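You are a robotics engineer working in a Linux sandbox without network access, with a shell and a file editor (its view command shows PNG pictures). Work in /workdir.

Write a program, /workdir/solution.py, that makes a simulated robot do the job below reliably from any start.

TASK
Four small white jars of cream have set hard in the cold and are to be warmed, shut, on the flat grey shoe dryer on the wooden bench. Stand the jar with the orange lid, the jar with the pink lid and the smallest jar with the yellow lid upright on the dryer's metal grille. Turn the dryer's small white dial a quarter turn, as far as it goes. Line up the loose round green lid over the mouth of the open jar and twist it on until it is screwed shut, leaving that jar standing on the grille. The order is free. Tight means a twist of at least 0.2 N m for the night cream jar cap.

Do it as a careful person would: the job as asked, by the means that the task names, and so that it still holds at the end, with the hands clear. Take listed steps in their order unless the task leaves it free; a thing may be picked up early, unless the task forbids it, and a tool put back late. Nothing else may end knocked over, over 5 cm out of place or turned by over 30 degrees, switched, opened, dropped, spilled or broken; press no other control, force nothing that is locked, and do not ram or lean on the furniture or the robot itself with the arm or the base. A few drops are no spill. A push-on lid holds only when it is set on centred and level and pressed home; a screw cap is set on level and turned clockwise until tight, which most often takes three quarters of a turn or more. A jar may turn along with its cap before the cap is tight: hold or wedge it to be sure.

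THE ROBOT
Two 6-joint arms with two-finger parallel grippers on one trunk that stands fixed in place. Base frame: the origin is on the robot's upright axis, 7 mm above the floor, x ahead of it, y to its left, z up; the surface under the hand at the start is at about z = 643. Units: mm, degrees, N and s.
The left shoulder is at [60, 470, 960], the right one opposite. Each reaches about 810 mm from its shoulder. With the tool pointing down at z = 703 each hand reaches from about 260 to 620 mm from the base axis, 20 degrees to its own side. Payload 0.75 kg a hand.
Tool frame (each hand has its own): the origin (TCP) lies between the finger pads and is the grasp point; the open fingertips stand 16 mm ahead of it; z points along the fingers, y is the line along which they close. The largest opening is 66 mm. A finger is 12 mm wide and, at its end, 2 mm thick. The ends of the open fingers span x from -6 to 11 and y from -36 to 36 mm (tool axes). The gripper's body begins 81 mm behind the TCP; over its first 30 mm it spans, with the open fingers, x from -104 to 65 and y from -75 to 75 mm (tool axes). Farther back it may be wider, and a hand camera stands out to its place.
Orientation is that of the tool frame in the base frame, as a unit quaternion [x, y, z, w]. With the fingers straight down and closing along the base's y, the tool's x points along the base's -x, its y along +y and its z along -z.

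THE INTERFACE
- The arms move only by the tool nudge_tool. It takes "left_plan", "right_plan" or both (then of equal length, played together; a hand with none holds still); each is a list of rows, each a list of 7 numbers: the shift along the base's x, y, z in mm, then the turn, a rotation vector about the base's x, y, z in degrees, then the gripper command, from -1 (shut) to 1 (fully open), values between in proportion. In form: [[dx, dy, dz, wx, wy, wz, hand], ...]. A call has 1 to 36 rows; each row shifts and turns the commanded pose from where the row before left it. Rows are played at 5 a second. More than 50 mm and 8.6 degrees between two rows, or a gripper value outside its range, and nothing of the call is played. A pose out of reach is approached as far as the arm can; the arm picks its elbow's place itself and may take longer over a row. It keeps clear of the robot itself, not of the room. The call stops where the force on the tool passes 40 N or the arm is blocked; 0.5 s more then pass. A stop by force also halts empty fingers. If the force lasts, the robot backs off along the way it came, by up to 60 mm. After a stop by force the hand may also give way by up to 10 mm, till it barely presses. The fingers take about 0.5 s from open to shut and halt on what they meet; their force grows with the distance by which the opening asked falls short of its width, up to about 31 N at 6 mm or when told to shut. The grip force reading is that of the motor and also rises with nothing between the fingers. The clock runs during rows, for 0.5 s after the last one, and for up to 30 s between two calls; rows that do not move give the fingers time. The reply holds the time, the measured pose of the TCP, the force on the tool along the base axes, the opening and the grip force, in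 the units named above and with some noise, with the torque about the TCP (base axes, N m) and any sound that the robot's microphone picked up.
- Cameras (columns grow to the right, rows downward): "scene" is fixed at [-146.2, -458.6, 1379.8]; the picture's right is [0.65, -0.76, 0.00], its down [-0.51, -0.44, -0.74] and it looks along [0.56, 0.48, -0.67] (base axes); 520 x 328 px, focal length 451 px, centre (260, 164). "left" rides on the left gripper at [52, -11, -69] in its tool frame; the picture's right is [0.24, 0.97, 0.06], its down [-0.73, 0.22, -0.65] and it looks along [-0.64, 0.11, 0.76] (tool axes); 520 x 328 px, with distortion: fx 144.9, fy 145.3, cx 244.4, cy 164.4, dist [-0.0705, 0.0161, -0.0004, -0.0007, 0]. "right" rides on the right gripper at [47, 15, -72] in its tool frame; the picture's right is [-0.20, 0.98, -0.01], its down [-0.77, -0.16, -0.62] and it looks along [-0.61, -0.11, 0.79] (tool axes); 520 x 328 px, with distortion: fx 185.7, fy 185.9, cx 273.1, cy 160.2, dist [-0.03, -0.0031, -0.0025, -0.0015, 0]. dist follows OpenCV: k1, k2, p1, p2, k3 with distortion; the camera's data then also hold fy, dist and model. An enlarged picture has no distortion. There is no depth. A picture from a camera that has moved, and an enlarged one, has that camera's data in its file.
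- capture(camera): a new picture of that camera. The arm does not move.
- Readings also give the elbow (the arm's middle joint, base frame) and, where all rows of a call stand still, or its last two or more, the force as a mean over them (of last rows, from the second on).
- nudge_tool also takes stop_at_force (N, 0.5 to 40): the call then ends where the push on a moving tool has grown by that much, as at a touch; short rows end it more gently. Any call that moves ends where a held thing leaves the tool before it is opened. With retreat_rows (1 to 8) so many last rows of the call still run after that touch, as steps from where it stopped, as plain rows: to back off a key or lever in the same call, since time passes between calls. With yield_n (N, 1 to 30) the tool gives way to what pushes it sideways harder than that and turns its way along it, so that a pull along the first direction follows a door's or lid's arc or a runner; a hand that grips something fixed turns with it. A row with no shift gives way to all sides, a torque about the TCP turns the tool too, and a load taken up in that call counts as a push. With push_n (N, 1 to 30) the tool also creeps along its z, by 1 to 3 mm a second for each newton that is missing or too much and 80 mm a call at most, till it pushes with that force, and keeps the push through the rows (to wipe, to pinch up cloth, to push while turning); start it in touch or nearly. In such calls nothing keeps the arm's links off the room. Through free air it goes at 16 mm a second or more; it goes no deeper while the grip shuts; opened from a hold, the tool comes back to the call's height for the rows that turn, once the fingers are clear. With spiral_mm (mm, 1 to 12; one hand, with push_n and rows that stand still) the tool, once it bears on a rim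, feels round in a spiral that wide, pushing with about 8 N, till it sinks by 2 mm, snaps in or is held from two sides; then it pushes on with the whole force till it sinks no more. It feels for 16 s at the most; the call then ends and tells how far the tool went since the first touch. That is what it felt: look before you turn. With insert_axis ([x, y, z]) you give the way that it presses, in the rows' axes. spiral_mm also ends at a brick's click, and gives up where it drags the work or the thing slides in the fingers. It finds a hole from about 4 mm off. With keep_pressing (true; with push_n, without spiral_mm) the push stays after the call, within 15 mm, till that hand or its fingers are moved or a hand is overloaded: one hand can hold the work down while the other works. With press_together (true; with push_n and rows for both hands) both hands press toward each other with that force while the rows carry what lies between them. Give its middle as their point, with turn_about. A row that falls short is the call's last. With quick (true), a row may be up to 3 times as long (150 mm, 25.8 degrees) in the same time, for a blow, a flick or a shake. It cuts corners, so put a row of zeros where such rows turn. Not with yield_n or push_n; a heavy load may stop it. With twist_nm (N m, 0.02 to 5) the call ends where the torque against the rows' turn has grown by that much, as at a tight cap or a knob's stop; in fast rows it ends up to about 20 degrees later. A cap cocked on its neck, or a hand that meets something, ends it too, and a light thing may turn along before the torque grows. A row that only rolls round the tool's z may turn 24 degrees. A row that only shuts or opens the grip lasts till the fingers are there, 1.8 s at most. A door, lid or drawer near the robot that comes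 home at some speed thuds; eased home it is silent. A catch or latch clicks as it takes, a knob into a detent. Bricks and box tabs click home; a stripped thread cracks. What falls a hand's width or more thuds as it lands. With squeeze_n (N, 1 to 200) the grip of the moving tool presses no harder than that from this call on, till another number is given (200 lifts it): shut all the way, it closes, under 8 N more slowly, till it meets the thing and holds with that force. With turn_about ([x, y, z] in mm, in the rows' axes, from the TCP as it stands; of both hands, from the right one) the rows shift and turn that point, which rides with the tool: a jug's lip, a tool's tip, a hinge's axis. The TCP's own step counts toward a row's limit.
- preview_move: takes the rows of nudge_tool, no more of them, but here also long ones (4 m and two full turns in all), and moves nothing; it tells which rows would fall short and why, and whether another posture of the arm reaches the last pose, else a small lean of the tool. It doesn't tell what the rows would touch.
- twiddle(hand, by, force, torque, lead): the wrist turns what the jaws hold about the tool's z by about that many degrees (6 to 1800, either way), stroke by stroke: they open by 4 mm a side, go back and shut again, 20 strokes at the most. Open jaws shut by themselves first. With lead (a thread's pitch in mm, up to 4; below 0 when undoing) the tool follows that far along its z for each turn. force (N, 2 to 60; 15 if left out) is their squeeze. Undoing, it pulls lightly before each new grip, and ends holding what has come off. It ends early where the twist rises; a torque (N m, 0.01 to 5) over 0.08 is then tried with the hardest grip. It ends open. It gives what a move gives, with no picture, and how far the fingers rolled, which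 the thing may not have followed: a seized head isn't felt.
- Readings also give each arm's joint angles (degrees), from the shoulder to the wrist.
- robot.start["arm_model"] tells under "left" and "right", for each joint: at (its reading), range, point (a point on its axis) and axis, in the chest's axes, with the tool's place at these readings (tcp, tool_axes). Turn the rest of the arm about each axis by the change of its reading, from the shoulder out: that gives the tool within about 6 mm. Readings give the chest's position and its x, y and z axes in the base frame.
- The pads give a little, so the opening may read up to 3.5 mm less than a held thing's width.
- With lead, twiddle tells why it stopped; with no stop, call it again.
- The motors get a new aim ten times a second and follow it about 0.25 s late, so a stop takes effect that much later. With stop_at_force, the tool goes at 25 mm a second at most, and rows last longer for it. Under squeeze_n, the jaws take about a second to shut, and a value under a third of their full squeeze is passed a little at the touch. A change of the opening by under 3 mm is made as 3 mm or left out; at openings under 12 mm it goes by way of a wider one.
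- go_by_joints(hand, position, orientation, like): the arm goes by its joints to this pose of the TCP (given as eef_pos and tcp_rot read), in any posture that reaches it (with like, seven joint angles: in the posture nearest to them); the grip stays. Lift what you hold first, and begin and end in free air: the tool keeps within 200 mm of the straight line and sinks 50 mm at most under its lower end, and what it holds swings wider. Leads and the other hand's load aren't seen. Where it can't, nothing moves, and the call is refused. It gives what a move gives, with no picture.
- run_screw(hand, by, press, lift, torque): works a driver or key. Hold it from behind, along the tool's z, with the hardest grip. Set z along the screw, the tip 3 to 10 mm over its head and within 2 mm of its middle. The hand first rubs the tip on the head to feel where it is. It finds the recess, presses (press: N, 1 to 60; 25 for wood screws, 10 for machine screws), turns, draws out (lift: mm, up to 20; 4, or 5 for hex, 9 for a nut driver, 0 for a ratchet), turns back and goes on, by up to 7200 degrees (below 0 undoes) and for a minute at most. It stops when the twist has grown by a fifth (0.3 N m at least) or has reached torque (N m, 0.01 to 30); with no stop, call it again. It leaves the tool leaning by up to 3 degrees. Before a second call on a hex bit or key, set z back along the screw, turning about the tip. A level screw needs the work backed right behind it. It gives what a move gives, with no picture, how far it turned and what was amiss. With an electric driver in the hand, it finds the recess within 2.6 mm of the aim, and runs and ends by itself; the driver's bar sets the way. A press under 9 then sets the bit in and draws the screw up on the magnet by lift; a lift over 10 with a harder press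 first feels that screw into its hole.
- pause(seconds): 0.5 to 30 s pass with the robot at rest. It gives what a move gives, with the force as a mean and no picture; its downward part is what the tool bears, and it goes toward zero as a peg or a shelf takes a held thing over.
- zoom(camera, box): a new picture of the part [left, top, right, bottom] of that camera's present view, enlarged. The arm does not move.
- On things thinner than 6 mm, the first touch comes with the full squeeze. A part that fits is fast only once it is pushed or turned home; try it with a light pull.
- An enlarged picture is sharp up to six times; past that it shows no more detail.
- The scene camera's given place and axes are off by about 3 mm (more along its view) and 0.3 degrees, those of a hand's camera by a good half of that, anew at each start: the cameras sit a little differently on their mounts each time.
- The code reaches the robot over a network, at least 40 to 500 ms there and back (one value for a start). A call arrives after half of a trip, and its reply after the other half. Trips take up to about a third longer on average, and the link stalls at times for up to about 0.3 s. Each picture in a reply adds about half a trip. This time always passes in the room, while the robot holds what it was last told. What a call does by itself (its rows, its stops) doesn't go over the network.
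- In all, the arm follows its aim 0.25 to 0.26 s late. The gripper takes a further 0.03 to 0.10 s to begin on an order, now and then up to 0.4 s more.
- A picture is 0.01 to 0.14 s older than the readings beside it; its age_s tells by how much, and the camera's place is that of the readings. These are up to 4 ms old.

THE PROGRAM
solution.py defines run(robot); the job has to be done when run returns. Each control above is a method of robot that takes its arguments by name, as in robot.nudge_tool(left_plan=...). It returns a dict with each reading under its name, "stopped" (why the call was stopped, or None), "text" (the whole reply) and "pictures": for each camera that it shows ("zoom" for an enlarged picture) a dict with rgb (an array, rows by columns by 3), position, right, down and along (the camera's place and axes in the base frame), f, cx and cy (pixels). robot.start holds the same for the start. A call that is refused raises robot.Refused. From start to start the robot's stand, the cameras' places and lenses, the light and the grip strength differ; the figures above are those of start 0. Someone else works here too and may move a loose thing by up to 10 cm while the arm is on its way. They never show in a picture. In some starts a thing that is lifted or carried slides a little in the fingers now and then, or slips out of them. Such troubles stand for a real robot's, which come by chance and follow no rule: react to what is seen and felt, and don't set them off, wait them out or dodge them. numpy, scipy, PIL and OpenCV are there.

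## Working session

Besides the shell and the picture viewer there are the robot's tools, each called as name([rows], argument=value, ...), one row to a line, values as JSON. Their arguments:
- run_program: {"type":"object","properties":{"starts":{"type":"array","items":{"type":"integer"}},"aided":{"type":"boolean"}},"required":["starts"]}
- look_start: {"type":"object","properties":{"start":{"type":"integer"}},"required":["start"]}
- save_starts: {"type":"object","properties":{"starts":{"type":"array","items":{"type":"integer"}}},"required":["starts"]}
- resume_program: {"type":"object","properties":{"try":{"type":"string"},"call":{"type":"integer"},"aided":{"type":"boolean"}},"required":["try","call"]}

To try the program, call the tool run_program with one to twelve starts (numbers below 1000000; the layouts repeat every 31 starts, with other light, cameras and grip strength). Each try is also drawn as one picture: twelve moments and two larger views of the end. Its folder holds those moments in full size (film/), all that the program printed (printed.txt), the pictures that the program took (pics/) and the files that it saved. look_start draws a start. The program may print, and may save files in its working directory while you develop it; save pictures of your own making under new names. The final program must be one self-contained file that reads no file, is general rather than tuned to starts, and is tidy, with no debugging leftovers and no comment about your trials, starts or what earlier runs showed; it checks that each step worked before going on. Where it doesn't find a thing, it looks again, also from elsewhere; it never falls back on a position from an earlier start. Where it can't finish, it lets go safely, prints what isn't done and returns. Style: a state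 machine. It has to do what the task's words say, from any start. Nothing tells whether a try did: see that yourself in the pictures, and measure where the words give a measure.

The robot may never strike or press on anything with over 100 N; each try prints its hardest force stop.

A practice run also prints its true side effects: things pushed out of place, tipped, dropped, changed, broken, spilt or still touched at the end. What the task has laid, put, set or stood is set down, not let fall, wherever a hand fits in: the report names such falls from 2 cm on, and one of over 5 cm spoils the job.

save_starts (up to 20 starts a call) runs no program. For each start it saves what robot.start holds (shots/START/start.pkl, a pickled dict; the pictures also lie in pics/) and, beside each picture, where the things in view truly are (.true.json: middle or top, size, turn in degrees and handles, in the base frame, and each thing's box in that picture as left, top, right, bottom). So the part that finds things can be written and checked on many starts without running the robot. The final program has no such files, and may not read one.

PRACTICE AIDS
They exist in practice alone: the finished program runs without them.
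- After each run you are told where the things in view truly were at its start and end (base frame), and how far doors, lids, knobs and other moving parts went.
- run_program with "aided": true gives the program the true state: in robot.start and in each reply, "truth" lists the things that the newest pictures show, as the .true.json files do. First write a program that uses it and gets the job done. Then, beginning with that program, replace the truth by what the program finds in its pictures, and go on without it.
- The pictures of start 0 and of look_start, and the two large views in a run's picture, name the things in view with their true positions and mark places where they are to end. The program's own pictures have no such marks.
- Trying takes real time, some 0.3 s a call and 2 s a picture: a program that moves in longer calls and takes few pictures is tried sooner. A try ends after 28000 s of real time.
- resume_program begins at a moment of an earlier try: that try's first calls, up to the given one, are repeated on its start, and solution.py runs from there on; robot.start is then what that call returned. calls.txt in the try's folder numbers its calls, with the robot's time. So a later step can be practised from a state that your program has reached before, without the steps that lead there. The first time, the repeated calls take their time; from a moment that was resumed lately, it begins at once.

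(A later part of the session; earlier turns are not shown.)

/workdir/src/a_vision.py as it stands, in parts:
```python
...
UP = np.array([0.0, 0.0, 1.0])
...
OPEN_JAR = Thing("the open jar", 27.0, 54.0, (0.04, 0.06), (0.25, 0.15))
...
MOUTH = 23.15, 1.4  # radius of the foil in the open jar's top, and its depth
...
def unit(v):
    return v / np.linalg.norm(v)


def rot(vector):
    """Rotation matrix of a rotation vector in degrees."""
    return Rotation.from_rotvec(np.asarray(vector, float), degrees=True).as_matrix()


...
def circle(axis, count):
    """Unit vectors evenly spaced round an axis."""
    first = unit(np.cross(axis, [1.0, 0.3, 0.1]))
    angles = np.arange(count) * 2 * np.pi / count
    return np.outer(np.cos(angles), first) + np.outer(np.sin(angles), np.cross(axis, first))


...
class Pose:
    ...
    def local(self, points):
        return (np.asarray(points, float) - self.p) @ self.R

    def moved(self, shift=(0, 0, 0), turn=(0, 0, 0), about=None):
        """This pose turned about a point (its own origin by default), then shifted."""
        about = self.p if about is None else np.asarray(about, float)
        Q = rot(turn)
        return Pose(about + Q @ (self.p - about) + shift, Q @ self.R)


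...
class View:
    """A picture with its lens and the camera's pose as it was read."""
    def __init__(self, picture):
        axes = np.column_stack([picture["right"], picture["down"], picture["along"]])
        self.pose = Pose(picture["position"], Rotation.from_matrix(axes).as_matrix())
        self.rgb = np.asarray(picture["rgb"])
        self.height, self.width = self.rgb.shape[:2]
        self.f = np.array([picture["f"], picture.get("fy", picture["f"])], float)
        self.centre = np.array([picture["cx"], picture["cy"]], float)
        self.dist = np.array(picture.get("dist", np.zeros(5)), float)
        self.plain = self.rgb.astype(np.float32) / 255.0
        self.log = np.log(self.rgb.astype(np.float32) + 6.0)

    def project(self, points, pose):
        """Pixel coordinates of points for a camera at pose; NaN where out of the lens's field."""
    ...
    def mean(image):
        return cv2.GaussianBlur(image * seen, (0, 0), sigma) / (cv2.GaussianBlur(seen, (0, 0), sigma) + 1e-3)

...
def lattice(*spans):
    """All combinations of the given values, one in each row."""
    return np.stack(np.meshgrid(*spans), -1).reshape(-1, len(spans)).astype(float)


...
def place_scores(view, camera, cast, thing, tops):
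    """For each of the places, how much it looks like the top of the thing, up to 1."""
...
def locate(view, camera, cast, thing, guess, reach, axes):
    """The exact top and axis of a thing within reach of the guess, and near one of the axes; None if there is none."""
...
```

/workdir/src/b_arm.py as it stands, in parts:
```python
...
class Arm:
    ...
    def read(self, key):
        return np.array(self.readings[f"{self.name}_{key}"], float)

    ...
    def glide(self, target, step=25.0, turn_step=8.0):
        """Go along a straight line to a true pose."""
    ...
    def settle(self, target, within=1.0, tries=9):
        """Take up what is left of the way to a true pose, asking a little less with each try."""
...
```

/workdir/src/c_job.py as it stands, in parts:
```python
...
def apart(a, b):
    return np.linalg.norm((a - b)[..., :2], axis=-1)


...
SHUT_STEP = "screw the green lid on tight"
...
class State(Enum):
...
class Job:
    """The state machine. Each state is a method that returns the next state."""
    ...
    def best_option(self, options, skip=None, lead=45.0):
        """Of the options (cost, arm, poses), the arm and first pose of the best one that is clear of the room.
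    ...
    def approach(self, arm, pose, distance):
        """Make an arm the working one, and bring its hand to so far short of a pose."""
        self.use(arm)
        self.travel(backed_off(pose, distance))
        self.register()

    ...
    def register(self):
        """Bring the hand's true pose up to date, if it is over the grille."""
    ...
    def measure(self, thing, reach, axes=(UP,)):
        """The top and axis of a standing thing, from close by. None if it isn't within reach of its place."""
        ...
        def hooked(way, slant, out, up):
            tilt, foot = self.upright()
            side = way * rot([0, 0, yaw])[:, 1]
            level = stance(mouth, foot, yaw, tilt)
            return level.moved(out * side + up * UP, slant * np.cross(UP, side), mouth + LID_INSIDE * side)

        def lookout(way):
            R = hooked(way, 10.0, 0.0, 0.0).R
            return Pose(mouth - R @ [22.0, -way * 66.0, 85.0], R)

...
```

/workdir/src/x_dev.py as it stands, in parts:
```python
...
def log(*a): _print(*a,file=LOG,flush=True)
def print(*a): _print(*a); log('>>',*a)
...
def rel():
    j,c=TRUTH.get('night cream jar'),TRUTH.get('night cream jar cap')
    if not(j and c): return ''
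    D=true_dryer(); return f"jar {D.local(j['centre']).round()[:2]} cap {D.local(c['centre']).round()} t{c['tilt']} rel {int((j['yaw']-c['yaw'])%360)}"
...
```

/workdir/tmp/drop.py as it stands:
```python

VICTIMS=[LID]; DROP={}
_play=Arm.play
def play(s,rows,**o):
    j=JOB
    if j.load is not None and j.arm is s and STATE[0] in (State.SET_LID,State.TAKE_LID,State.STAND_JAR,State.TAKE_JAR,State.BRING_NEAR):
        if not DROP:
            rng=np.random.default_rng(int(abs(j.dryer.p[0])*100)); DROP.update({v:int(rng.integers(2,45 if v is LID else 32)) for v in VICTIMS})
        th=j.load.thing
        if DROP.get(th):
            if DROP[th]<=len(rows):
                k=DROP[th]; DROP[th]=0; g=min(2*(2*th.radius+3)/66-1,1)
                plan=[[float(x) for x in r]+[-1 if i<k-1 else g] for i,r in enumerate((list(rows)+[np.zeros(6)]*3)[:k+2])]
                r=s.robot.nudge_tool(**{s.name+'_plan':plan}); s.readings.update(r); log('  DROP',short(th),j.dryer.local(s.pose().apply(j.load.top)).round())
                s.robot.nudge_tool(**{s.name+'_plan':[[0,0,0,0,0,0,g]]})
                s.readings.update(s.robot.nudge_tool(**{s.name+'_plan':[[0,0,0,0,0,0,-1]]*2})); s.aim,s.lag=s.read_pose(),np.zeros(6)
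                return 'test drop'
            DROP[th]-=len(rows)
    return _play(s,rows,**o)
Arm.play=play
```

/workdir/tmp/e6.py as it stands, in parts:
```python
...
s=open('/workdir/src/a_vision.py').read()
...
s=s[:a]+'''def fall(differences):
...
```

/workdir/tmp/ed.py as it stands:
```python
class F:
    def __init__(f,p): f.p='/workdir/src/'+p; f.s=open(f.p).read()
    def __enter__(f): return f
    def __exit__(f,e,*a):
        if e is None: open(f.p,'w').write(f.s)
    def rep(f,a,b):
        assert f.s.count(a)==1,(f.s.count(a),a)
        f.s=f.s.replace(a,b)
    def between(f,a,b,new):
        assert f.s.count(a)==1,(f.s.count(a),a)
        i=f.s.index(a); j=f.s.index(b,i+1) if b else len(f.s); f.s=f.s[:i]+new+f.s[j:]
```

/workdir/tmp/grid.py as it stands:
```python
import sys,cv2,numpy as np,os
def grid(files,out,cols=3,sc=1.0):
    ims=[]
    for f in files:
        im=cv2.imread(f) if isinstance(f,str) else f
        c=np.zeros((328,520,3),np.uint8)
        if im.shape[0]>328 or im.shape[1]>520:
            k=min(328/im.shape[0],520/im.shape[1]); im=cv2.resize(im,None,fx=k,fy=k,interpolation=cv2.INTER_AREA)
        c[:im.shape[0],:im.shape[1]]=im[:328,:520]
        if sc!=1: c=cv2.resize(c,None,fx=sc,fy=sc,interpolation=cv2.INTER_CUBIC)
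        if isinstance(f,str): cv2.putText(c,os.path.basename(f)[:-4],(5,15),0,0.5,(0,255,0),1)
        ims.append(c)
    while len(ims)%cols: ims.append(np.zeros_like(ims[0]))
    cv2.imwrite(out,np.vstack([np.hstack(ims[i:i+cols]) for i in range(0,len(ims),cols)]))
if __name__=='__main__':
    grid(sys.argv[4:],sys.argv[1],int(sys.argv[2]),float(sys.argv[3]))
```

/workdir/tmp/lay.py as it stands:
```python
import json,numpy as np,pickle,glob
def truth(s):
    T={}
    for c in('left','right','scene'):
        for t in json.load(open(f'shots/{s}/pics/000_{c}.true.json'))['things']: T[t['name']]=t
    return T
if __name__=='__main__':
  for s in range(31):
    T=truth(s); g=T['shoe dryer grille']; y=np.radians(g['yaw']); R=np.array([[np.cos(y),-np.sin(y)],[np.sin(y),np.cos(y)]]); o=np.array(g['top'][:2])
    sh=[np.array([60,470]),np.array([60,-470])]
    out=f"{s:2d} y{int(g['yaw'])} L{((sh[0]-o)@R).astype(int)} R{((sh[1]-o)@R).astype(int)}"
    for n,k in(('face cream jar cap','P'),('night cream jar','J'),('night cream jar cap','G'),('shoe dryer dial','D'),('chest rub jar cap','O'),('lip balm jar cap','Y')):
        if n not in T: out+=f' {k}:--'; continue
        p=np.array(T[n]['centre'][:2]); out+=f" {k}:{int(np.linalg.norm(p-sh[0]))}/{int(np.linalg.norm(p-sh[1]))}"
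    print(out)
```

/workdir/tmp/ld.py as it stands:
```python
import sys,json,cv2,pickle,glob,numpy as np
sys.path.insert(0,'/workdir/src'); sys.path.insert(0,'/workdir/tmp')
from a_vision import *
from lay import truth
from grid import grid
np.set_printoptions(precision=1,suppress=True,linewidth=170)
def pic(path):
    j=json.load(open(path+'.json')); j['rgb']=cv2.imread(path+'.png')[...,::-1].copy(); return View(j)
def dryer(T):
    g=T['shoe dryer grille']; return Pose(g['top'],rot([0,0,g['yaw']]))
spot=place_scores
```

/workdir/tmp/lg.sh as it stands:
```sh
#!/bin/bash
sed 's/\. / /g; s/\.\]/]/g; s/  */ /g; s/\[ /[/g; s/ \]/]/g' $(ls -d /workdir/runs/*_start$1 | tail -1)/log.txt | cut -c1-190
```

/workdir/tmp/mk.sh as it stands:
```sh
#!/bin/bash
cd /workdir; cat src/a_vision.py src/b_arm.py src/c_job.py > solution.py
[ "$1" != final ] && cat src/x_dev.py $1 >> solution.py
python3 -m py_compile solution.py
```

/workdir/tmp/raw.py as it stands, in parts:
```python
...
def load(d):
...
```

```bash
cd /workdir; for i in $(seq 140 151); do echo "# $i"; bash tmp/lg.sh $i | grep "DROP\|MOVED\|^>>\|reached\|axis\|FAILED\|TURN_LID\|^end" | grep -v "test drop" | cut -c1-150 | head -12; done
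```

```text
# 140
 MOVED night cream jar [-44 -103 61] to [-54 -96 27] tilt 0 call 43
 DROP green [-8 -162 122]
>> RECOVER: the green lid has slipped out
reached TIGHTEN jar [-58 -52] cap [-58 -52 52] t0 rel 19
end call 201 t 197.2 cpu 12 jar [-58 -52] cap [-58 -52 52] t0 rel 19
# 141
 DROP green [-78 -98 68]
>> RECOVER: the green lid has slipped out
 measure greenJ [-96.8 -66.4 61.5] err [2.7 -2.5 0.3] axis [-0.2 0.5 57] jar [-99 -64] cap [-99 -64 55] t0 rel 245
reached TIGHTEN jar [-99 -64] cap [-99 -64 55] t0 rel 245
end call 51 t 66.8 cpu 4 jar [-99 -64] cap [-99 -64 55] t0 rel 245
# 142
 DROP green [-9 -144 113]
>> RECOVER: the green lid has slipped out
reached TIGHTEN jar [-86 -100] cap [-86 -100 54] t0 rel 253
end call 125 t 135.9 cpu 9 jar [-86 -100] cap [-86 -100 54] t0 rel 253
# 143
 DROP green [-75 -98 70]
>> RECOVER: the green lid has slipped out
 measure greenJ [-77.2 -42.4 61.2] err [-0.1 -1.1 -0.1] axis [-0.3 -0.1 57] jar [-77 -41] cap [-77 -41 55] t0 rel 261
reached TIGHTEN jar [-23 -63] cap [-22 -64 55] t0 rel 261
end call 71 t 86.2 cpu 13 jar [-23 -63] cap [-22 -64 55] t0 rel 261
# 144
 DROP green [-71 -104 81]
>> RECOVER: the green lid has slipped out
 measure greenJ FAILED true at [-73.9 -108.7 94.2] jar [-80 -95] cap [-74 -109 88] t21 rel 230
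>> FREE_LID: the lid does not lie on the jar, as it seemed to
end call 53 t 57.2 cpu 5 jar [-80 -95] cap [-74 -109 88] t21 rel 230
# 145
 DROP green [-70 -102 82]
>> RECOVER: the green lid has slipped out
 measure greenJ FAILED true at [-15.2 -140.4 12.2] jar [-80 -95] cap [-15 -140 6] t180 rel 174
>> FREE_LID: the lid does not lie on the jar, as it seemed to
end call 52 t 63.0 cpu 7 jar [-80 -95] cap [-15 -140 6] t180 rel 174
# 146
 DROP green [-72 -107 92]
>> RECOVER: the green lid has slipped out
>> BRING_NEAR: the green lid is not to be seen
end call 115 t 113.5 cpu 10 jar [-80 -96] cap [-44 -169 114] t10 rel 278
# 147
 DROP green [-25 -156 121]
>> RECOVER: the green lid has slipped out
reached TIGHTEN jar [-88 -102] cap [-88 -102 53] t0 rel 26
end call 120 t 131.1 cpu 8 jar [-88 -102] cap [-88 -102 53] t0 rel 26
# 148
 MOVED night cream jar [-58 -108 61] to [-58 -108 30] tilt 0 call 56
 DROP green [11 -151 107]
>> RECOVER: the green lid has slipped out
reached TIGHTEN jar [-65 -109] cap [-65 -109 54] t0 rel 342
end call 171 t 265.6 cpu 11 jar [-65 -109] cap [-65 -109 54] t0 rel 342
# 149
 DROP green [48 -112 67]
>> RECOVER: the green lid has slipped out
reached TIGHTEN jar [-92 -99] cap [-92 -99 53] t0 rel 69
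end call 87 t 93.9 cpu 6 jar [-92 -99] cap [-92 -99 53] t0 rel 69
# 150
 MOVED night cream jar [-79 -96 19] to [-31 -113 19] tilt 0 call 18
 measure open FAILED true at [-31.9 -111 54] 
 DROP green [-35 -108 62]
>> RECOVER: the green lid has slipped out
 measure greenJ FAILED true at [-108.7 -48.2 13.2] jar [-56 -89] cap [-109 -48 7] t180 rel 179
>> FREE_LID: the lid does not lie on the jar, as it seemed to
end call 81 t 94.1 cpu 9 jar [-56 -89] cap [-109 -48 7] t180 rel 179
# 151
 DROP green [29 -123 79]
>> RECOVER: the green lid has slipped out
reached TIGHTEN jar [-86 -100] cap [-86 -100 53] t0 rel 64
end call 119 t 137.8 cpu 8 jar [-86 -100] cap [-86 -100 53] t0 rel 64
```

```bash
cd /workdir; cat > tmp/u5.py <<'E'
import glob,re,sys,numpy as np
np.set_printoptions(precision=1,suppress=True,linewidth=170)
num=lambda s:[float(x) for x in re.findall(r'-?\d+\.?\d*',s)]
C=[];M=[];H=[];J=[];N=[]
for f in sorted(sum([glob.glob(f'/workdir/runs/{g}_*/log.txt') for g in sys.argv[1:]],[])):
    for blk in open(f).read().split('== ')[1:]:
        if blk.startswith('SET_LID') and 'hook miss' in blk and 'DROP' not in blk and 'rel' in blk:
            L=blk.split('\n'); i=[k for k,l in enumerate(L) if 'hook miss' in l]
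            c=[l for l in L[:i[0]] if 'correct' in l]; C.append(num(c[-1])[:3]); m=[l for l in L if 'measure open' in l][0]; M.append(num(m)[3:6])
            a=num(L[i[0]].split('jar')[1]); b=num(L[i[-1]].split('jar')[1]); H.append([b[2]-b[0],b[3]-b[1],b[4],b[5]]); J.append(np.hypot(*np.subtract(b[:2],num(m)[:2]))); N.append(f.split('/')[-2])
P=[0,5,25,50,75,95,100]
print(len(C)); print('correct\n',np.percentile(C,P,axis=0).T); print('mouth err\n',np.percentile(M,P,axis=0).T); print('end rel u v z tilt\n',np.percentile(H,P,axis=0).T); print('jar moved',np.percentile(J,P))
E
python3 tmp/u5.py 038 039 040 041 042 047 050
```

```text
Traceback (most recent call last):
  File "/workdir/tmp/u5.py", line 9, in <module>
    c=[l for l in L[:i[0]] if 'correct' in l]; C.append(num(c[-1])[:3]); m=[l for l in L if 'measure open' in l][0]; M.append(num(m)[3:6])
                                                            ~^^^^
IndexError: list index out of range
```

```bash
cd /workdir; sed -i "s/and 'rel' in blk:/and 'rel' in blk and blk.split('hook miss')[0].count('correct')>1:/" tmp/u5.py; python3 tmp/u5.py 038 039 040 041 042 047 050; python3 - <<'E'
import glob
for f in sorted(glob.glob('/workdir/runs/0[345]*/log.txt')):
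    for blk in open(f).read().split('== ')[1:]:
        if blk.startswith('SET_LID') and 'hook miss' in blk and blk.count('correct')<3: print(f.split('/')[-2],blk.split('hook miss')[0].count('correct'),blk.count('correct'),end='; ')
E
```

```text
27
correct
 [[-0.9 -0.6 -0.1  0.3  0.6  1.2  1.9]
 [-1.3 -1.  -0.4 -0.2  0.2  0.8  1.3]
 [-1.1 -0.8 -0.5 -0.2  0.1  0.4  1.3]]
mouth err
 [[ -6.7  -1.1   0.    0.5   0.9   1.7   1.9]
 [-40.4  -1.4  -0.6  -0.2   0.2   0.7   1. ]
 [ -0.6  -0.3   0.2   0.3   0.9   1.2   1.5]]
end rel u v z tilt
 [[-1. -1.  0.  0.  1.  1.  2.]
 [-1. -1.  0.  0.  0.  1.  1.]
 [54. 55. 55. 55. 56. 56. 56.]
 [ 0.  0.  1.  1.  2.  3.  5.]]
jar moved [ 3.7  4.3  6.   7.3  8.4 10.3 45.5]
034_start13 2 2; 034_start18 1 1; 034_start22 0 0; 034_start23 1 1; 034_start47 0 0; 035_start25 0 0; 035_start27 0 0; 035_start28 0 1; 037_start101 1 1; 037_start105 0 0; 037_start109 1 2; 037_start111 1 2; 038_start113 0 1; 038_start116 1 1; 038_start120 2 2; 038_start121 0 0; 039_start126 0 0; 039_start127 1 1; 039_start128 1 1; 041_start127 0 0; 041_start128 0 0; 041_start128 0 0; 041_start129 1 1; 042_start132 1 1; 042_start136 1 1; 042_start137 1 2; 042_start25 1 1; 045_start128 0 0; 047_start201 0 0; 047_start202 1 1; 047_start210 1 1; 050_start142 1 1; 050_start149 1 1; 050_start150 2 2; 050_start151 1 1; 
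```

```bash
cd /workdir/tmp; python3 - <<'E'
from ed import F
with F('c_job.py') as f:
    f.between('''        def lookout(way):''','''        if not self.measure(OPEN_JAR, 30.0)''','''        def lookout(turn):
            pose = hooked(1.0, 0.0, 0.0, 16.0).moved(-88.0 * rot([0, 0, yaw])[:, 0]).moved(turn=UP * turn, about=mouth)
            return 0.2 * apart(pose.p, self.dryer.p) + 0.15 * abs(turn), arm, [pose]

        way = min((1.0, -1.0), key=lambda way: sum(rate(hooked(way, 22.0, 8.0, 0.0)) - way
                                                   for rate in (arm.cramp, arm.strain)))
        self.approach(*self.best_option([lookout(turn) for turn in range(-90, 46, 15)], lead=0.0), 0.0)
''')
    f.between('''        arm.glide(hooked(way, 22.0, 8.0, 18.0))''','''        arm.settle(hooked(way, 22.0, 8.0, -6.0), 1.2)''','''        arm.glide(hooked(way, 0.0, 2.0, 12.0))
        self.register()
        arm.settle(hooked(way, 0.0, 3.0, 6.0), 1.5)
        arm.glide(hooked(way, 12.0, 8.0, 1.0), step=4.0, turn_step=4.0)
''')
E
sed -i 's/2,45 if v is LID/14,38 if v is LID/' drop.py
cat drop.py > d1.py; cat >> d1.py <<'E'
STEPS=[SHUT_STEP]
Job.tighten=lambda s: (log('reached TIGHTEN',rel()),State.END)[1]
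E
cd ..; bash tmp/mk.sh tmp/d1.py; awk 'length>120' src/[abc]*.py
```

```text
(no output)
```

run_program(starts=[152,153,154,155,156,157,158,159], aided=true)

```text
start 152: the program ran to its end; ended at 162 s after 124 calls; force stops 0; side effects: none; picture: runs/051_start152/film.png
truly, at the start (base frame, mm): chest rub jar middle [360.0, -384.0, 668.0], turned -172.0 degrees; shoe dryer grille top [453.0, -69.0, 693.0], turned -86.0 degrees; lip balm jar middle [468.0, -365.0, 657.0], turned 166.0 degrees; face cream jar middle [325.0, 116.0, 667.0], turned 179.0 degrees; shoe dryer dial middle [358.0, -262.0, 742.0], turned to 0.0 degrees (shut 0.0, open 90.0); night cream jar middle [352.0, 4.0, 720.0], turned -176.0 degrees; shoe polisher switch middle [398.0, -544.0, 733.0], slid to -0.0 (shut 0.0, open 12.0); chest rub jar cap middle [360.0, -384.0, 692.0], turned -172.0 degrees; lip balm jar cap middle [468.0, -365.0, 670.0], turned 166.0 degrees; shoe polisher middle [482.0, -638.0, 743.0], turned -86.0 degrees; shoe dryer plug middle [697.0, -331.0, 843.0], turned -86.0 degrees; face cream jar cap middle [325.0, 116.0, 690.0], turned 179.0 degrees; night cream jar cap middle [365.0, -166.0, 699.0], turned -176.0 degrees; polisher brush middle [488.0, -712.0, 778.0], turned to 0.0 degrees (shut 0.0, open 360.0); shoe dryer middle [456.0, -104.0, 688.0], turned -86.0 degrees; shoe dryer cord middle [671.0, -317.0, 699.0]
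truly, at the end (base frame, mm): chest rub jar middle [360.0, -384.0, 668.0], turned -172.0 degrees; shoe dryer grille top [453.0, -69.0, 693.0], turned -86.0 degrees; face cream jar middle [325.0, 116.0, 667.0], turned 179.0 degrees; shoe dryer dial middle [358.0, -262.0, 742.0], turned to 0.0 degrees (shut 0.0, open 90.0); night cream jar middle [341.0, -4.0, 720.0], turned 146.0 degrees; night cream jar cap middle [341.0, -4.0, 745.0], turned 108.0 degrees; face cream jar cap middle [325.0, 116.0, 690.0], turned 179.0 degrees; shoe dryer middle [456.0, -104.0, 688.0], turned -86.0 degrees; rubber duck middle [628.0, 128.0, 681.0], turned -157.0 degrees; chest rub jar cap middle [360.0, -384.0, 692.0], turned -172.0 degrees; lip balm jar cap middle [468.0, -365.0, 670.0], turned 166.0 degrees
truly, parts that move: shoe dryer dial turns from 0 (shut) to 90 (open) degrees: 0 at the start, 0 to 0 on the way, 0 at the end; shoe polisher switch slides from 0 (shut) to 12 (open) mm: -0 at the start, -0 to -0 on the way, -0 at the end; polisher brush turns from 0 (shut) to 360 (open) degrees: 0 at the start, 0 to 0 on the way, 0 at the end
SET_LID: test drop
RECOVER: the green lid has slipped out

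start 153: the program ran to its end; ended at 110 s after 97 calls; force stops 0; side effects: none; picture: runs/051_start153/film.png
truly, at the start (base frame, mm): chest rub jar middle [351.0, -446.0, 667.0], turned 161.0 degrees; shoe dryer grille top [466.0, -143.0, 692.0], turned -90.0 degrees; lip balm jar middle [459.0, -430.0, 656.0], turned -161.0 degrees; face cream jar middle [363.0, 46.0, 666.0], turned 166.0 degrees; shoe dryer dial middle [357.0, -329.0, 741.0], turned to 0.0 degrees (shut 0.0, open 90.0); night cream jar middle [370.0, -64.0, 719.0], turned -180.0 degrees; face cream jar cap middle [363.0, 46.0, 688.0], turned 166.0 degrees; chest rub jar cap middle [351.0, -446.0, 690.0], turned 161.0 degrees; night cream jar cap middle [371.0, -234.0, 698.0], turned -180.0 degrees; lip balm jar cap middle [459.0, -430.0, 668.0], turned -161.0 degrees; shoe polisher switch middle [378.0, -614.0, 732.0], slid to -0.0 (shut 0.0, open 12.0); shoe dryer plug middle [691.0, -421.0, 842.0], turned -90.0 degrees; shoe dryer middle [466.0, -178.0, 687.0], turned -90.0 degrees; shoe polisher middle [455.0, -713.0, 742.0], turned -90.0 degrees; shoe dryer cord middle [666.0, -406.0, 698.0]; rubber duck middle [618.0, 43.0, 679.0], turned -180.0 degrees
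truly, at the end (base frame, mm): chest rub jar middle [351.0, -446.0, 667.0], turned 161.0 degrees; shoe dryer grille top [466.0, -143.0, 692.0], turned -90.0 degrees; lip balm jar middle [459.0, -430.0, 656.0], turned -161.0 degrees; face cream jar middle [363.0, 46.0, 666.0], turned 166.0 degrees; shoe dryer dial middle [357.0, -329.0, 741.0], turned to 0.0 degrees (shut 0.0, open 90.0); night cream jar middle [364.0, -58.0, 719.0], turned 144.0 degrees; night cream jar cap middle [364.0, -58.0, 744.0], turned -177.0 degrees; face cream jar cap middle [363.0, 46.0, 688.0], turned 166.0 degrees; shoe dryer middle [466.0, -178.0, 687.0], turned -90.0 degrees; rubber duck middle [618.0, 43.0, 679.0], turned -180.0 degrees; chest rub jar cap middle [351.0, -446.0, 690.0], turned 161.0 degrees; lip balm jar cap middle [459.0, -430.0, 668.0], turned -161.0 degrees
truly, parts that move: shoe dryer dial turns from 0 (shut) to 90 (open) degrees: 0 at the start, 0 to 0 on the way, 0 at the end; shoe polisher switch slides from 0 (shut) to 12 (open) mm: -0 at the start, -0 to -0 on the way, -0 at the end; polisher brush turns from 0 (shut) to 360 (open) degrees: 0 at the start, 0 to 0 on the way, 0 at the end
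SET_LID: test drop
RECOVER: the green lid has slipped out

start 154: the program ran to its end; ended at 176 s after 158 calls; force stops 0; side effects: none; picture: runs/051_start154/film.png
truly, at the start (base frame, mm): chest rub jar middle [388.0, -384.0, 668.0], turned 180.0 degrees; shoe dryer grille top [506.0, -91.0, 693.0], turned -90.0 degrees; lip balm jar middle [495.0, -406.0, 657.0], turned 168.0 degrees; face cream jar middle [382.0, 98.0, 667.0], turned -167.0 degrees; shoe dryer dial middle [398.0, -277.0, 742.0], turned to 0.0 degrees (shut 0.0, open 90.0); night cream jar middle [411.0, -12.0, 720.0], turned -180.0 degrees; chest rub jar cap middle [388.0, -384.0, 691.0], turned 180.0 degrees; night cream jar cap middle [412.0, -182.0, 699.0], turned -180.0 degrees; lip balm jar cap middle [495.0, -406.0, 669.0], turned 168.0 degrees; face cream jar cap middle [382.0, 98.0, 689.0], turned -167.0 degrees; shoe polisher switch middle [418.0, -562.0, 733.0], slid to -0.0 (shut 0.0, open 12.0); shoe dryer middle [507.0, -126.0, 688.0], turned -90.0 degrees; shoe polisher middle [496.0, -661.0, 743.0], turned -90.0 degrees; shoe dryer plug middle [732.0, -369.0, 843.0], turned -90.0 degrees; shoe dryer cord middle [707.0, -354.0, 699.0]; rubber duck middle [659.0, 95.0, 680.0], turned -180.0 degrees
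truly, at the end (base frame, mm): chest rub jar middle [388.0, -384.0, 668.0], turned 180.0 degrees; shoe dryer grille top [506.0, -91.0, 693.0], turned -90.0 degrees; lip balm jar middle [495.0, -406.0, 657.0], turned 168.0 degrees; face cream jar middle [382.0, 98.0, 667.0], turned -167.0 degrees; shoe dryer dial middle [398.0, -277.0, 742.0], turned to 0.0 degrees (shut 0.0, open 90.0); night cream jar middle [404.0, -39.0, 720.0], turned 139.0 degrees; night cream jar cap middle [404.0, -39.0, 745.0], turned 124.0 degrees; face cream jar cap middle [382.0, 98.0, 689.0], turned -167.0 degrees; shoe dryer middle [507.0, -126.0, 688.0], turned -90.0 degrees; rubber duck middle [659.0, 95.0, 680.0], turned -180.0 degrees; chest rub jar cap middle [388.0, -384.0, 691.0], turned 180.0 degrees; lip balm jar cap middle [495.0, -406.0, 669.0], turned 168.0 degrees; shoe dryer cord middle [707.0, -354.0, 699.0]
truly, parts that move: shoe dryer dial turns from 0 (shut) to 90 (open) degrees: 0 at the start, 0 to 0 on the way, 0 at the end; shoe polisher switch slides from 0 (shut) to 12 (open) mm: -0 at the start, -0 to -0 on the way, -0 at the end; polisher brush turns from 0 (shut) to 360 (open) degrees: 0 at the start, 0 to 0 on the way, 0 at the end
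SET_LID: the open jar is not where it was
SET_LID: test drop
RECOVER: the green lid has slipped out

start 155: the program ran to its end; ended at 231 s after 151 calls; force stops 0; side effects: none; picture: runs/051_start155/film.png
truly, at the start (base frame, mm): chest rub jar middle [382.0, -360.0, 668.0], turned -165.0 degrees; shoe dryer grille top [492.0, -51.0, 693.0], turned -85.0 degrees; lip balm jar middle [501.0, -360.0, 657.0], turned -158.0 degrees; face cream jar middle [363.0, 136.0, 667.0], turned -175.0 degrees; shoe dryer dial middle [398.0, -245.0, 742.0], turned to 0.0 degrees (shut 0.0, open 90.0); night cream jar middle [390.0, 20.0, 720.0], turned -175.0 degrees; chest rub jar cap middle [382.0, -360.0, 691.0], turned -165.0 degrees; face cream jar cap middle [363.0, 136.0, 689.0], turned -175.0 degrees; night cream jar cap middle [405.0, -149.0, 699.0], turned -175.0 degrees; lip balm jar cap middle [501.0, -360.0, 669.0], turned -158.0 degrees; shoe polisher switch middle [441.0, -527.0, 733.0], slid to -0.0 (shut 0.0, open 12.0); shoe dryer plug middle [738.0, -311.0, 843.0], turned -85.0 degrees; shoe dryer middle [495.0, -86.0, 688.0], turned -85.0 degrees; shoe polisher middle [526.0, -620.0, 743.0], turned -85.0 degrees; shoe dryer cord middle [712.0, -298.0, 699.0]
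truly, at the end (base frame, mm): chest rub jar middle [382.0, -360.0, 668.0], turned -165.0 degrees; shoe dryer grille top [492.0, -51.0, 693.0], turned -85.0 degrees; face cream jar middle [363.0, 136.0, 667.0], turned -175.0 degrees; shoe dryer dial middle [398.0, -245.0, 742.0], turned to 0.0 degrees (shut 0.0, open 90.0); night cream jar middle [380.0, -30.0, 720.0], turned 140.0 degrees; night cream jar cap middle [380.0, -30.0, 745.0], turned 117.0 degrees; shoe dryer middle [495.0, -86.0, 688.0], turned -85.0 degrees; face cream jar cap middle [363.0, 136.0, 689.0], turned -175.0 degrees; rubber duck middle [629.0, 146.0, 680.0], turned -175.0 degrees; chest rub jar cap middle [382.0, -360.0, 691.0], turned -165.0 degrees; shoe dryer cord middle [712.0, -298.0, 699.0]; shoe dryer plug middle [738.0, -311.0, 843.0], turned -85.0 degrees
truly, parts that move: shoe dryer dial turns from 0 (shut) to 90 (open) degrees: 0 at the start, 0 to 0 on the way, 0 at the end; shoe polisher switch slides from 0 (shut) to 12 (open) mm: -0 at the start, -0 to -0 on the way, -0 at the end; polisher brush turns from 0 (shut) to 360 (open) degrees: -0 at the start, -0 to -0 on the way, -0 at the end
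SET_LID: test drop
RECOVER: the green lid has slipped out

start 156: the program ran to its end; ended at 384 s after 325 calls; force stops 0; side effects: none; picture: runs/051_start156/film.png
truly, at the start (base frame, mm): chest rub jar middle [415.0, -341.0, 668.0], turned -155.0 degrees; shoe dryer grille top [491.0, -31.0, 693.0], turned -83.0 degrees; lip balm jar middle [523.0, -325.0, 657.0], turned -170.0 degrees; face cream jar middle [341.0, 146.0, 667.0], turned -166.0 degrees; shoe dryer dial middle [405.0, -227.0, 742.0], turned to 0.0 degrees (shut 0.0, open 90.0); night cream jar middle [387.0, 37.0, 720.0], turned -173.0 degrees; chest rub jar cap middle [415.0, -341.0, 691.0], turned -155.0 degrees; night cream jar cap middle [408.0, -131.0, 699.0], turned -173.0 degrees; face cream jar cap middle [341.0, 146.0, 689.0], turned -166.0 degrees; lip balm jar cap middle [523.0, -325.0, 669.0], turned -170.0 degrees; shoe dryer middle [496.0, -65.0, 688.0], turned -83.0 degrees; shoe polisher switch middle [457.0, -508.0, 733.0], slid to -0.0 (shut 0.0, open 12.0); rubber duck middle [591.0, 168.0, 680.0], turned -179.0 degrees; shoe dryer plug middle [747.0, -281.0, 843.0], turned -83.0 degrees; shoe polisher middle [546.0, -598.0, 743.0], turned -83.0 degrees; shoe dryer cord middle [720.0, -269.0, 699.0]
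truly, at the end (base frame, mm): chest rub jar middle [415.0, -341.0, 668.0], turned -155.0 degrees; shoe dryer grille top [492.0, -31.0, 693.0], turned -83.0 degrees; lip balm jar middle [523.0, -325.0, 657.0], turned -170.0 degrees; face cream jar middle [341.0, 146.0, 667.0], turned -166.0 degrees; shoe dryer dial middle [405.0, -228.0, 742.0], turned to 0.0 degrees (shut 0.0, open 90.0); night cream jar middle [397.0, 45.0, 720.0], turned 165.0 degrees; night cream jar cap middle [397.0, 45.0, 745.0], turned -99.0 degrees; face cream jar cap middle [341.0, 146.0, 689.0], turned -166.0 degrees; shoe dryer middle [496.0, -66.0, 688.0], turned -83.0 degrees; rubber duck middle [591.0, 168.0, 680.0], turned -179.0 degrees; chest rub jar cap middle [415.0, -341.0, 691.0], turned -155.0 degrees; shoe polisher switch middle [457.0, -508.0, 733.0], slid to -0.0 (shut 0.0, open 12.0); lip balm jar cap middle [523.0, -325.0, 669.0], turned -170.0 degrees; shoe polisher middle [546.0, -598.0, 743.0], turned -83.0 degrees
truly, parts that move: shoe dryer dial turns from 0 (shut) to 90 (open) degrees: 0 at the start, 0 to 0 on the way, 0 at the end; shoe polisher switch slides from 0 (shut) to 12 (open) mm: -0 at the start, -0 to -0 on the way, -0 at the end
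SET_LID: test drop
RECOVER: the green lid has slipped out
FREE_LID: the lid does not lie on the jar, as it seemed to

start 157: the program ran to its end; ended at 112 s after 104 calls; force stops 0; side effects: none; picture: runs/051_start157/film.png
truly, at the start (base frame, mm): chest rub jar middle [361.0, -437.0, 668.0], turned -160.0 degrees; shoe dryer grille top [480.0, -119.0, 692.0], turned -89.0 degrees; lip balm jar middle [481.0, -418.0, 657.0], turned -178.0 degrees; face cream jar middle [358.0, 75.0, 667.0], turned -175.0 degrees; shoe dryer dial middle [374.0, -307.0, 741.0], turned to 0.0 degrees (shut 0.0, open 90.0); night cream jar middle [384.0, -41.0, 719.0], turned -179.0 degrees; face cream jar cap middle [358.0, 75.0, 689.0], turned -175.0 degrees; chest rub jar cap middle [361.0, -437.0, 691.0], turned -160.0 degrees; night cream jar cap middle [387.0, -211.0, 698.0], turned -179.0 degrees; shoe dryer middle [481.0, -154.0, 687.0], turned -89.0 degrees; rubber duck middle [619.0, 78.0, 680.0], turned 157.0 degrees; lip balm jar cap middle [481.0, -418.0, 669.0], turned -178.0 degrees; shoe polisher switch middle [399.0, -591.0, 732.0], slid to -0.0 (shut 0.0, open 12.0); shoe polisher middle [478.0, -690.0, 742.0], turned -89.0 degrees; shoe dryer plug middle [709.0, -394.0, 842.0], turned -89.0 degrees
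truly, at the end (base frame, mm): chest rub jar middle [361.0, -437.0, 668.0], turned -160.0 degrees; shoe dryer grille top [480.0, -119.0, 692.0], turned -89.0 degrees; lip balm jar middle [481.0, -418.0, 657.0], turned -178.0 degrees; face cream jar middle [358.0, 75.0, 667.0], turned -175.0 degrees; shoe dryer dial middle [374.0, -307.0, 741.0], turned to 0.0 degrees (shut 0.0, open 90.0); night cream jar middle [390.0, -34.0, 719.0], turned 151.0 degrees; night cream jar cap middle [390.0, -34.0, 744.0], turned -147.0 degrees; face cream jar cap middle [358.0, 75.0, 689.0], turned -175.0 degrees; shoe dryer middle [481.0, -154.0, 687.0], turned -89.0 degrees; rubber duck middle [619.0, 78.0, 680.0], turned 157.0 degrees; lip balm jar cap middle [481.0, -418.0, 669.0], turned -178.0 degrees; chest rub jar cap middle [361.0, -437.0, 691.0], turned -160.0 degrees
truly, parts that move: shoe dryer dial turns from 0 (shut) to 90 (open) degrees: 0 at the start, 0 to 0 on the way, 0 at the end; shoe polisher switch slides from 0 (shut) to 12 (open) mm: -0 at the start, -0 to -0 on the way, -0 at the end
SET_LID: test drop
RECOVER: the green lid has slipped out
FREE_LID: the lid does not lie on the jar, as it seemed to

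start 158: the program ran to its end; ended at 143 s after 104 calls; force stops 0; side effects: none; picture: runs/051_start158/film.png
truly, at the start (base frame, mm): chest rub jar middle [319.0, -387.0, 672.0], turned 173.0 degrees; shoe dryer grille top [424.0, -86.0, 697.0], turned -86.0 degrees; lip balm jar middle [422.0, -393.0, 661.0], turned 167.0 degrees; face cream jar middle [295.0, 100.0, 671.0], turned 170.0 degrees; shoe dryer dial middle [325.0, -278.0, 746.0], turned to 0.0 degrees (shut 0.0, open 90.0); night cream jar middle [324.0, -12.0, 724.0], turned -176.0 degrees; face cream jar cap middle [295.0, 100.0, 693.0], turned 170.0 degrees; chest rub jar cap middle [319.0, -387.0, 695.0], turned 173.0 degrees; night cream jar cap middle [334.0, -182.0, 703.0], turned -176.0 degrees; lip balm jar cap middle [422.0, -393.0, 673.0], turned 167.0 degrees; shoe dryer middle [426.0, -121.0, 692.0], turned -86.0 degrees; shoe polisher switch middle [361.0, -561.0, 737.0], slid to -0.0 (shut 0.0, open 12.0); shoe dryer plug middle [663.0, -352.0, 847.0], turned -86.0 degrees; rubber duck middle [545.0, 109.0, 684.0], turned -136.0 degrees; shoe polisher middle [444.0, -656.0, 747.0], turned -86.0 degrees; shoe dryer cord middle [638.0, -338.0, 703.0]
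truly, at the end (base frame, mm): chest rub jar middle [319.0, -387.0, 672.0], turned 173.0 degrees; shoe dryer grille top [424.0, -86.0, 697.0], turned -86.0 degrees; lip balm jar middle [422.0, -393.0, 661.0], turned 167.0 degrees; face cream jar middle [295.0, 100.0, 671.0], turned 170.0 degrees; shoe dryer dial middle [325.0, -278.0, 746.0], turned to 0.0 degrees (shut 0.0, open 90.0); night cream jar middle [318.0, -6.0, 724.0], turned 154.0 degrees; night cream jar cap middle [318.0, -6.0, 749.0], turned 138.0 degrees; face cream jar cap middle [295.0, 100.0, 693.0], turned 170.0 degrees; shoe dryer middle [426.0, -121.0, 692.0], turned -86.0 degrees; rubber duck middle [545.0, 109.0, 684.0], turned -136.0 degrees; chest rub jar cap middle [319.0, -387.0, 695.0], turned 173.0 degrees; lip balm jar cap middle [422.0, -393.0, 673.0], turned 167.0 degrees
truly, parts that move: shoe dryer dial turns from 0 (shut) to 90 (open) degrees: 0 at the start, 0 to 0 on the way, 0 at the end; shoe polisher switch slides from 0 (shut) to 12 (open) mm: -0 at the start, -0 to -0 on the way, -0 at the end
SET_LID: test drop
RECOVER: the green lid has slipped out

start 159: the program ran to its end; ended at 235 s after 192 calls; force stops 0; side effects: none; picture: runs/051_start159/film.png
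truly, at the start (base frame, mm): chest rub jar middle [343.0, -392.0, 669.0], turned -166.0 degrees; shoe dryer grille top [476.0, -107.0, 694.0], turned -93.0 degrees; lip balm jar middle [432.0, -407.0, 658.0], turned -169.0 degrees; face cream jar middle [362.0, 90.0, 668.0], turned 160.0 degrees; shoe dryer dial middle [356.0, -286.0, 743.0], turned to 0.0 degrees (shut 0.0, open 90.0); night cream jar middle [385.0, -22.0, 721.0], turned 177.0 degrees; night cream jar cap middle [376.0, -192.0, 700.0], turned 177.0 degrees; chest rub jar cap middle [343.0, -392.0, 692.0], turned -166.0 degrees; lip balm jar cap middle [432.0, -407.0, 670.0], turned -169.0 degrees; shoe dryer middle [474.0, -142.0, 689.0], turned -93.0 degrees; face cream jar cap middle [362.0, 90.0, 690.0], turned 160.0 degrees; shoe polisher switch middle [359.0, -571.0, 734.0], slid to -0.0 (shut 0.0, open 12.0); shoe dryer plug middle [684.0, -399.0, 844.0], turned -93.0 degrees; shoe dryer cord middle [660.0, -382.0, 700.0]; shoe polisher middle [430.0, -675.0, 744.0], turned -93.0 degrees; rubber duck middle [619.0, 73.0, 681.0], turned -159.0 degrees
truly, at the end (base frame, mm): chest rub jar middle [343.0, -392.0, 669.0], turned -166.0 degrees; shoe dryer grille top [476.0, -107.0, 694.0], turned -93.0 degrees; lip balm jar middle [432.0, -407.0, 658.0], turned -169.0 degrees; face cream jar middle [362.0, 90.0, 668.0], turned 160.0 degrees; shoe dryer dial middle [356.0, -286.0, 743.0], turned to 0.0 degrees (shut 0.0, open 90.0); night cream jar middle [382.0, -14.0, 721.0], turned 154.0 degrees; night cream jar cap middle [382.0, -14.0, 746.0], turned 59.0 degrees; face cream jar cap middle [362.0, 90.0, 690.0], turned 160.0 degrees; shoe dryer middle [474.0, -142.0, 689.0], turned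 -93.0 degrees; rubber duck middle [619.0, 73.0, 681.0], turned -159.0 degrees; chest rub jar cap middle [343.0, -392.0, 692.0], turned -166.0 degrees; lip balm jar cap middle [432.0, -407.0, 670.0], turned -169.0 degrees
truly, parts that move: shoe dryer dial turns from 0 (shut) to 90 (open) degrees: 0 at the start, 0 to 0 on the way, 0 at the end; shoe polisher switch slides from 0 (shut) to 12 (open) mm: -0 at the start, -0 to -0 on the way, -0 at the end
SET_LID: the open jar is not where it was
SET_LID: test drop
RECOVER: the green lid has slipped out
SET_LID: the open jar is not where it was
```

```bash
cd /workdir; for i in $(seq 152 159); do echo "# $i"; bash tmp/lg.sh $i | grep "DROP\|MOVED\|^>>\|reached\|axis\|FAILED\|TURN_LID" | grep -v "test drop\|has slipped" | cut -c1-150 | head -12; done; sed -i "s/ and blk.split('hook miss')\[0\].count('correct')>1:/:/; s/C.append(num(c\[-1\])\[:3\])/C.append(num(c[-1])[:3] if len(c)>1 else [0,0,0])/" tmp/u5.py; python3 tmp/u5.py 051
```

```text
# 152
 MOVED night cream jar [-63 -100 57] to [-64 -97 23] tilt 0 call 44
 DROP green [11 -40 74]
reached TIGHTEN jar [-73 -107] cap [-73 -107 52] t0 rel 38
# 153
 DROP green [-65 -81 77]
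reached TIGHTEN jar [-85 -102] cap [-85 -102 52] t0 rel 321
# 154
 MOVED night cream jar [-43 -104 59] to [-44 -101 26] tilt 0 call 47
 measure open FAILED true at [-41 -102 54] 
>> SET_LID: the open jar is not where it was
 DROP green [14 -35 82]
reached TIGHTEN jar [-52 -102] cap [-52 -102 52] t0 rel 15
# 155
 DROP green [47 -44 78]
reached TIGHTEN jar [-31 -110] cap [-31 -110 52] t0 rel 23
# 156
 DROP green [2 -106 68]
 measure greenJ FAILED true at [-44.9 -12.6 12.2] jar [-13 -88] cap [-45 -13 6] t180 rel 251
>> FREE_LID: the lid does not lie on the jar, as it seemed to
 MOVED night cream jar [-81 -103 59] to [-87 -95 29] tilt 0 call 157
== TURN_LID_OVER call 218 t 242.9 cpu 16
 MOVED night cream jar cap [-79 19 21] to [-82 20 8] tilt 0 call 247
reached TIGHTEN jar [-87 -85] cap [-87 -85 52] t0 rel 264
# 157
 DROP green [-76 -96 76]
 measure greenJ FAILED true at [-41 -56.3 12.2] jar [-80 -95] cap [-41 -56 6] t0 rel 262
>> FREE_LID: the lid does not lie on the jar, as it seemed to
reached TIGHTEN jar [-87 -89] cap [-87 -89 52] t0 rel 298
# 158
 DROP green [-67 -77 81]
reached TIGHTEN jar [-87 -100] cap [-87 -100 52] t0 rel 16
# 159
 measure open FAILED true at [-80.1 -95.3 54] 
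>> SET_LID: the open jar is not where it was
 DROP green [41 -64 58]
 measure open FAILED true at [-80.1 -95.3 54] 
 measure open FAILED true at [-80.1 -95.3 54] 
 measure open FAILED true at [-80.1 -95.3 54] 
>> SET_LID: the open jar is not where it was
reached TIGHTEN jar [-88 -99] cap [-88 -99 52] t0 rel 95
8
correct
 [[-0.4 -0.4 -0.3 -0.1  0.2  0.3  0.3]
 [-0.9 -0.8 -0.6 -0.2  0.3  0.6  0.7]
 [-0.8 -0.6 -0.2 -0.2  0.1  0.6  0.7]]
mouth err
 [[-1.4 -1.4 -0.8 -0.1  0.2  0.8  0.9]
 [-1.5 -1.4 -1.1 -0.9 -0.6 -0.3 -0.2]
 [-0.3 -0.2 -0.   0.1  0.1  0.4  0.5]]
end rel u v z tilt
 [[-2.  -1.6 -1.   0.   0.   1.3  2. ]
 [-1.  -0.6  0.   0.   1.   1.   1. ]
 [55.  55.  55.  55.  55.2 56.6 57. ]
 [ 0.   0.4  1.   1.5  2.2  4.3  5. ]]
jar moved [6.  6.2 6.7 7.4 7.9 8.2 8.4]
```

```bash
cd /workdir; for i in 154 159; do bash tmp/lg.sh $i | grep -B4 "open FAILED" | grep -v noted| cut -c1-120; done | head -40; cat tmp/ov.py; python3 - <<'E'
import sys; sys.path.insert(0,'tmp')
from ld import *
ims=[]
for r in ('051_start154','051_start159'):
    for d in pickle.load(open(f'runs/{r}/data.pkl','rb')):
        if d['tag']=='weak' and 'open' in d['more'][0]:
            ims.append(cv2.resize(d['pic']['rgb'],(420,265)))
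ims=(ims+[0*ims[0]]*6)[:6]
cv2.imwrite('tmp/g.png',np.vstack([np.hstack(ims[:3]),np.hstack(ims[3:])])[...,::-1])
E
```

```text
 plan right [12 -37 89] lean 0 q [41 50 64 3 64 -98] gap 64.0
 correct [0.3 -0.3 0.4] [0.2 -0.2 0.3]
 measure open FAILED true at [-41 -102 54] 
 plan right [-17 -40 88] lean 0 q [43 49 67 6 65 -88] gap 65.0
 correct [-2.1 0.4 0.1] [0.2 -0.1 0.3]
 measure open FAILED true at [-80.1 -95.3 54] 
--
 correct [-2.7 2 -0.3] [1 0.6 -0.2]
 weak spot 0.21
 measure open FAILED true at [-80.1 -95.3 54] 
--
 correct [-0.2 0.9 -1.6] [0.1 -0.1 0.1]
 weak spot 0.17
 measure open FAILED true at [-80.1 -95.3 54] 
--
 plan right [-16 -38 88] lean 0 q [43 48 67 5 65 -89] gap 65.0
 correct [-1 -0.5 0.4] [0.1 -0.2 0.1]
 measure open FAILED true at [-80.1 -95.3 54] 
# overlay: ov.py RUN TAG [name-substring] [first] [count]
from ld import *
TH={t.name:t for t in (PINK,ORANGE,YELLOW,LID,SHUT_JAR)}
ims=[]
a=sys.argv[1:]+['']*3
es=[e for r in a[0].split(',') for e in pickle.load(open(f'runs/{r}/data.pkl','rb')) if e['tag']==a[1] and a[2] in str(e['more'][:1])]
print(len(es)); i=int(a[3] or 0); es=es[i:i+int(a[4] or 8)]
for e in es:
    v=View(e['pic']); im=np.ascontiguousarray(v.rgb[...,::-1])
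    if e['tag'] in('lid','held') and e['more'][4] is not None:
        th=TH[e['more'][0]]
        for p in v.project(round_outline(v.pose.p,e['more'][4],e['more'][2],lid_profile(th.radius),36)[0],v.pose):
            if np.isfinite(p).all(): cv2.circle(im,tuple(int(x) for x in p),1,(0,0,255),-1)
    ims.append(cv2.resize(im,(390,246),interpolation=cv2.INTER_AREA))
n=min(4,len(ims)); ims+=[ims[0]*0]*(-len(ims)%n)
cv2.imwrite('tmp/g.png',np.vstack([np.hstack(ims[i:i+n]) for i in range(0,len(ims),n)]))
```

View /workdir/tmp/g.png

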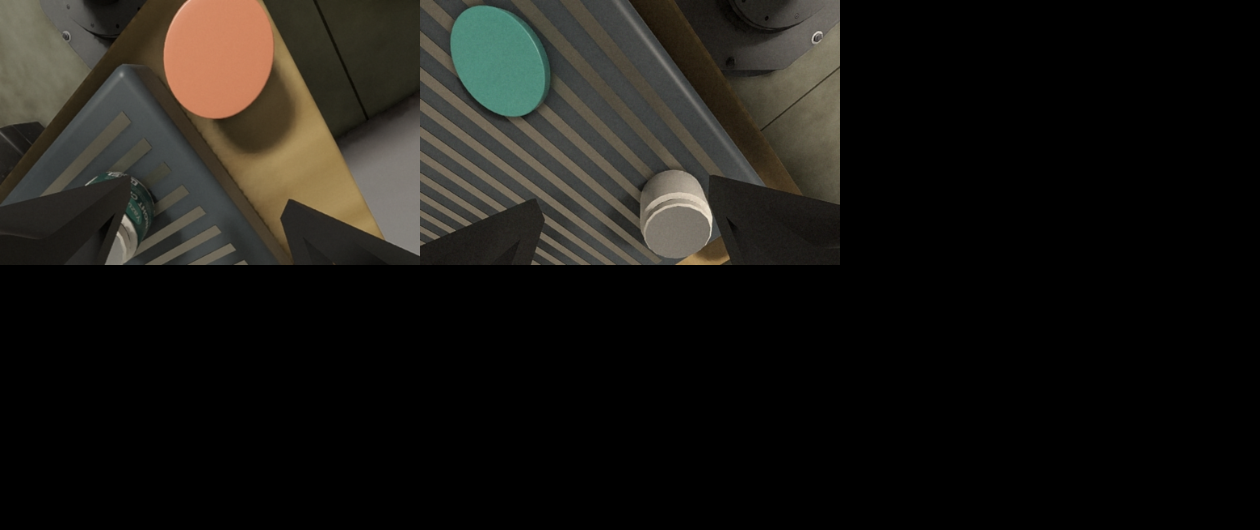

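```bash
cd /workdir; cat > tmp/u6.py <<'E'
from ld import *
import a_vision
ims=[]; out=[]
_fs=fit_shape; FF=[]
def fs(*a):
    r=_fs(*a); FF.append(round(r[1].mean(),2)); return r
a_vision.fit_shape=fs
for r in sorted(sum([glob.glob(f'runs/{g}_*') for g in sys.argv[1:]],[])):
    last=None
    for d in pickle.load(open(f'{r}/data.pkl','rb')):
        if d['tag']=='spot' and (last is None or (last!=d['pic']['position']).any()):
            last=d['pic']['position']; v=View(d['pic']); T=d['truth']; t=dryer(T).local(T['night cream jar']['centre'])+UP*27
            if unit(v.pose.p-t)[2]>.75: continue
            FF.clear(); P=t+lattice(*[np.arange(-30,31,2.)]*2,[0]); s=place_scores(v,v.pose,d['more'][0],OPEN_JAR,P)
            fit=locate(v,v.pose,d['more'][0],OPEN_JAR,t,30,[UP]); print(r[9:],'%.2f'%s.max(),(P[s.argmax()]-t)[:2],*FF,fit and fit[0]-t)
            im=np.ascontiguousarray(v.rgb[...,::-1]); c=fit[0] if fit else P[s.argmax()]
            for p in v.project(c-UP*1.4+MOUTH[0]*circle(UP,24),v.pose): cv2.circle(im,tuple(int(x) for x in p),0,(0,0,255),-1)
            h=50*v.f[0]/v.pose.local(t)[2]; im=cv2.resize(cv2.getRectSubPix(im,(int(2*h),)*2,tuple(v.project(t,v.pose))),(280,280)); cv2.putText(im,r[14:],(2,12),0,.4,(0,255,255)); ims.append((max(FF+[0]),im))
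ims=[x[1] for x in sorted(ims,key=lambda x:x[0])]; ims=(ims+[0*ims[0]]*10)[:10]
cv2.imwrite('tmp/g.png',np.vstack([np.hstack(ims[:5]),np.hstack(ims[5:])]))
E
PYTHONPATH=tmp python3 tmp/u6.py 051
```

```text
Traceback (most recent call last):
  File "/workdir/tmp/u6.py", line 1, in <module>
    from ld import *
  File "/workdir/tmp/ld.py", line 1, in <module>
    import sys,json,cv2,pickle,glob,numpy as np
ModuleNotFoundError: No module named 'cv2'
```

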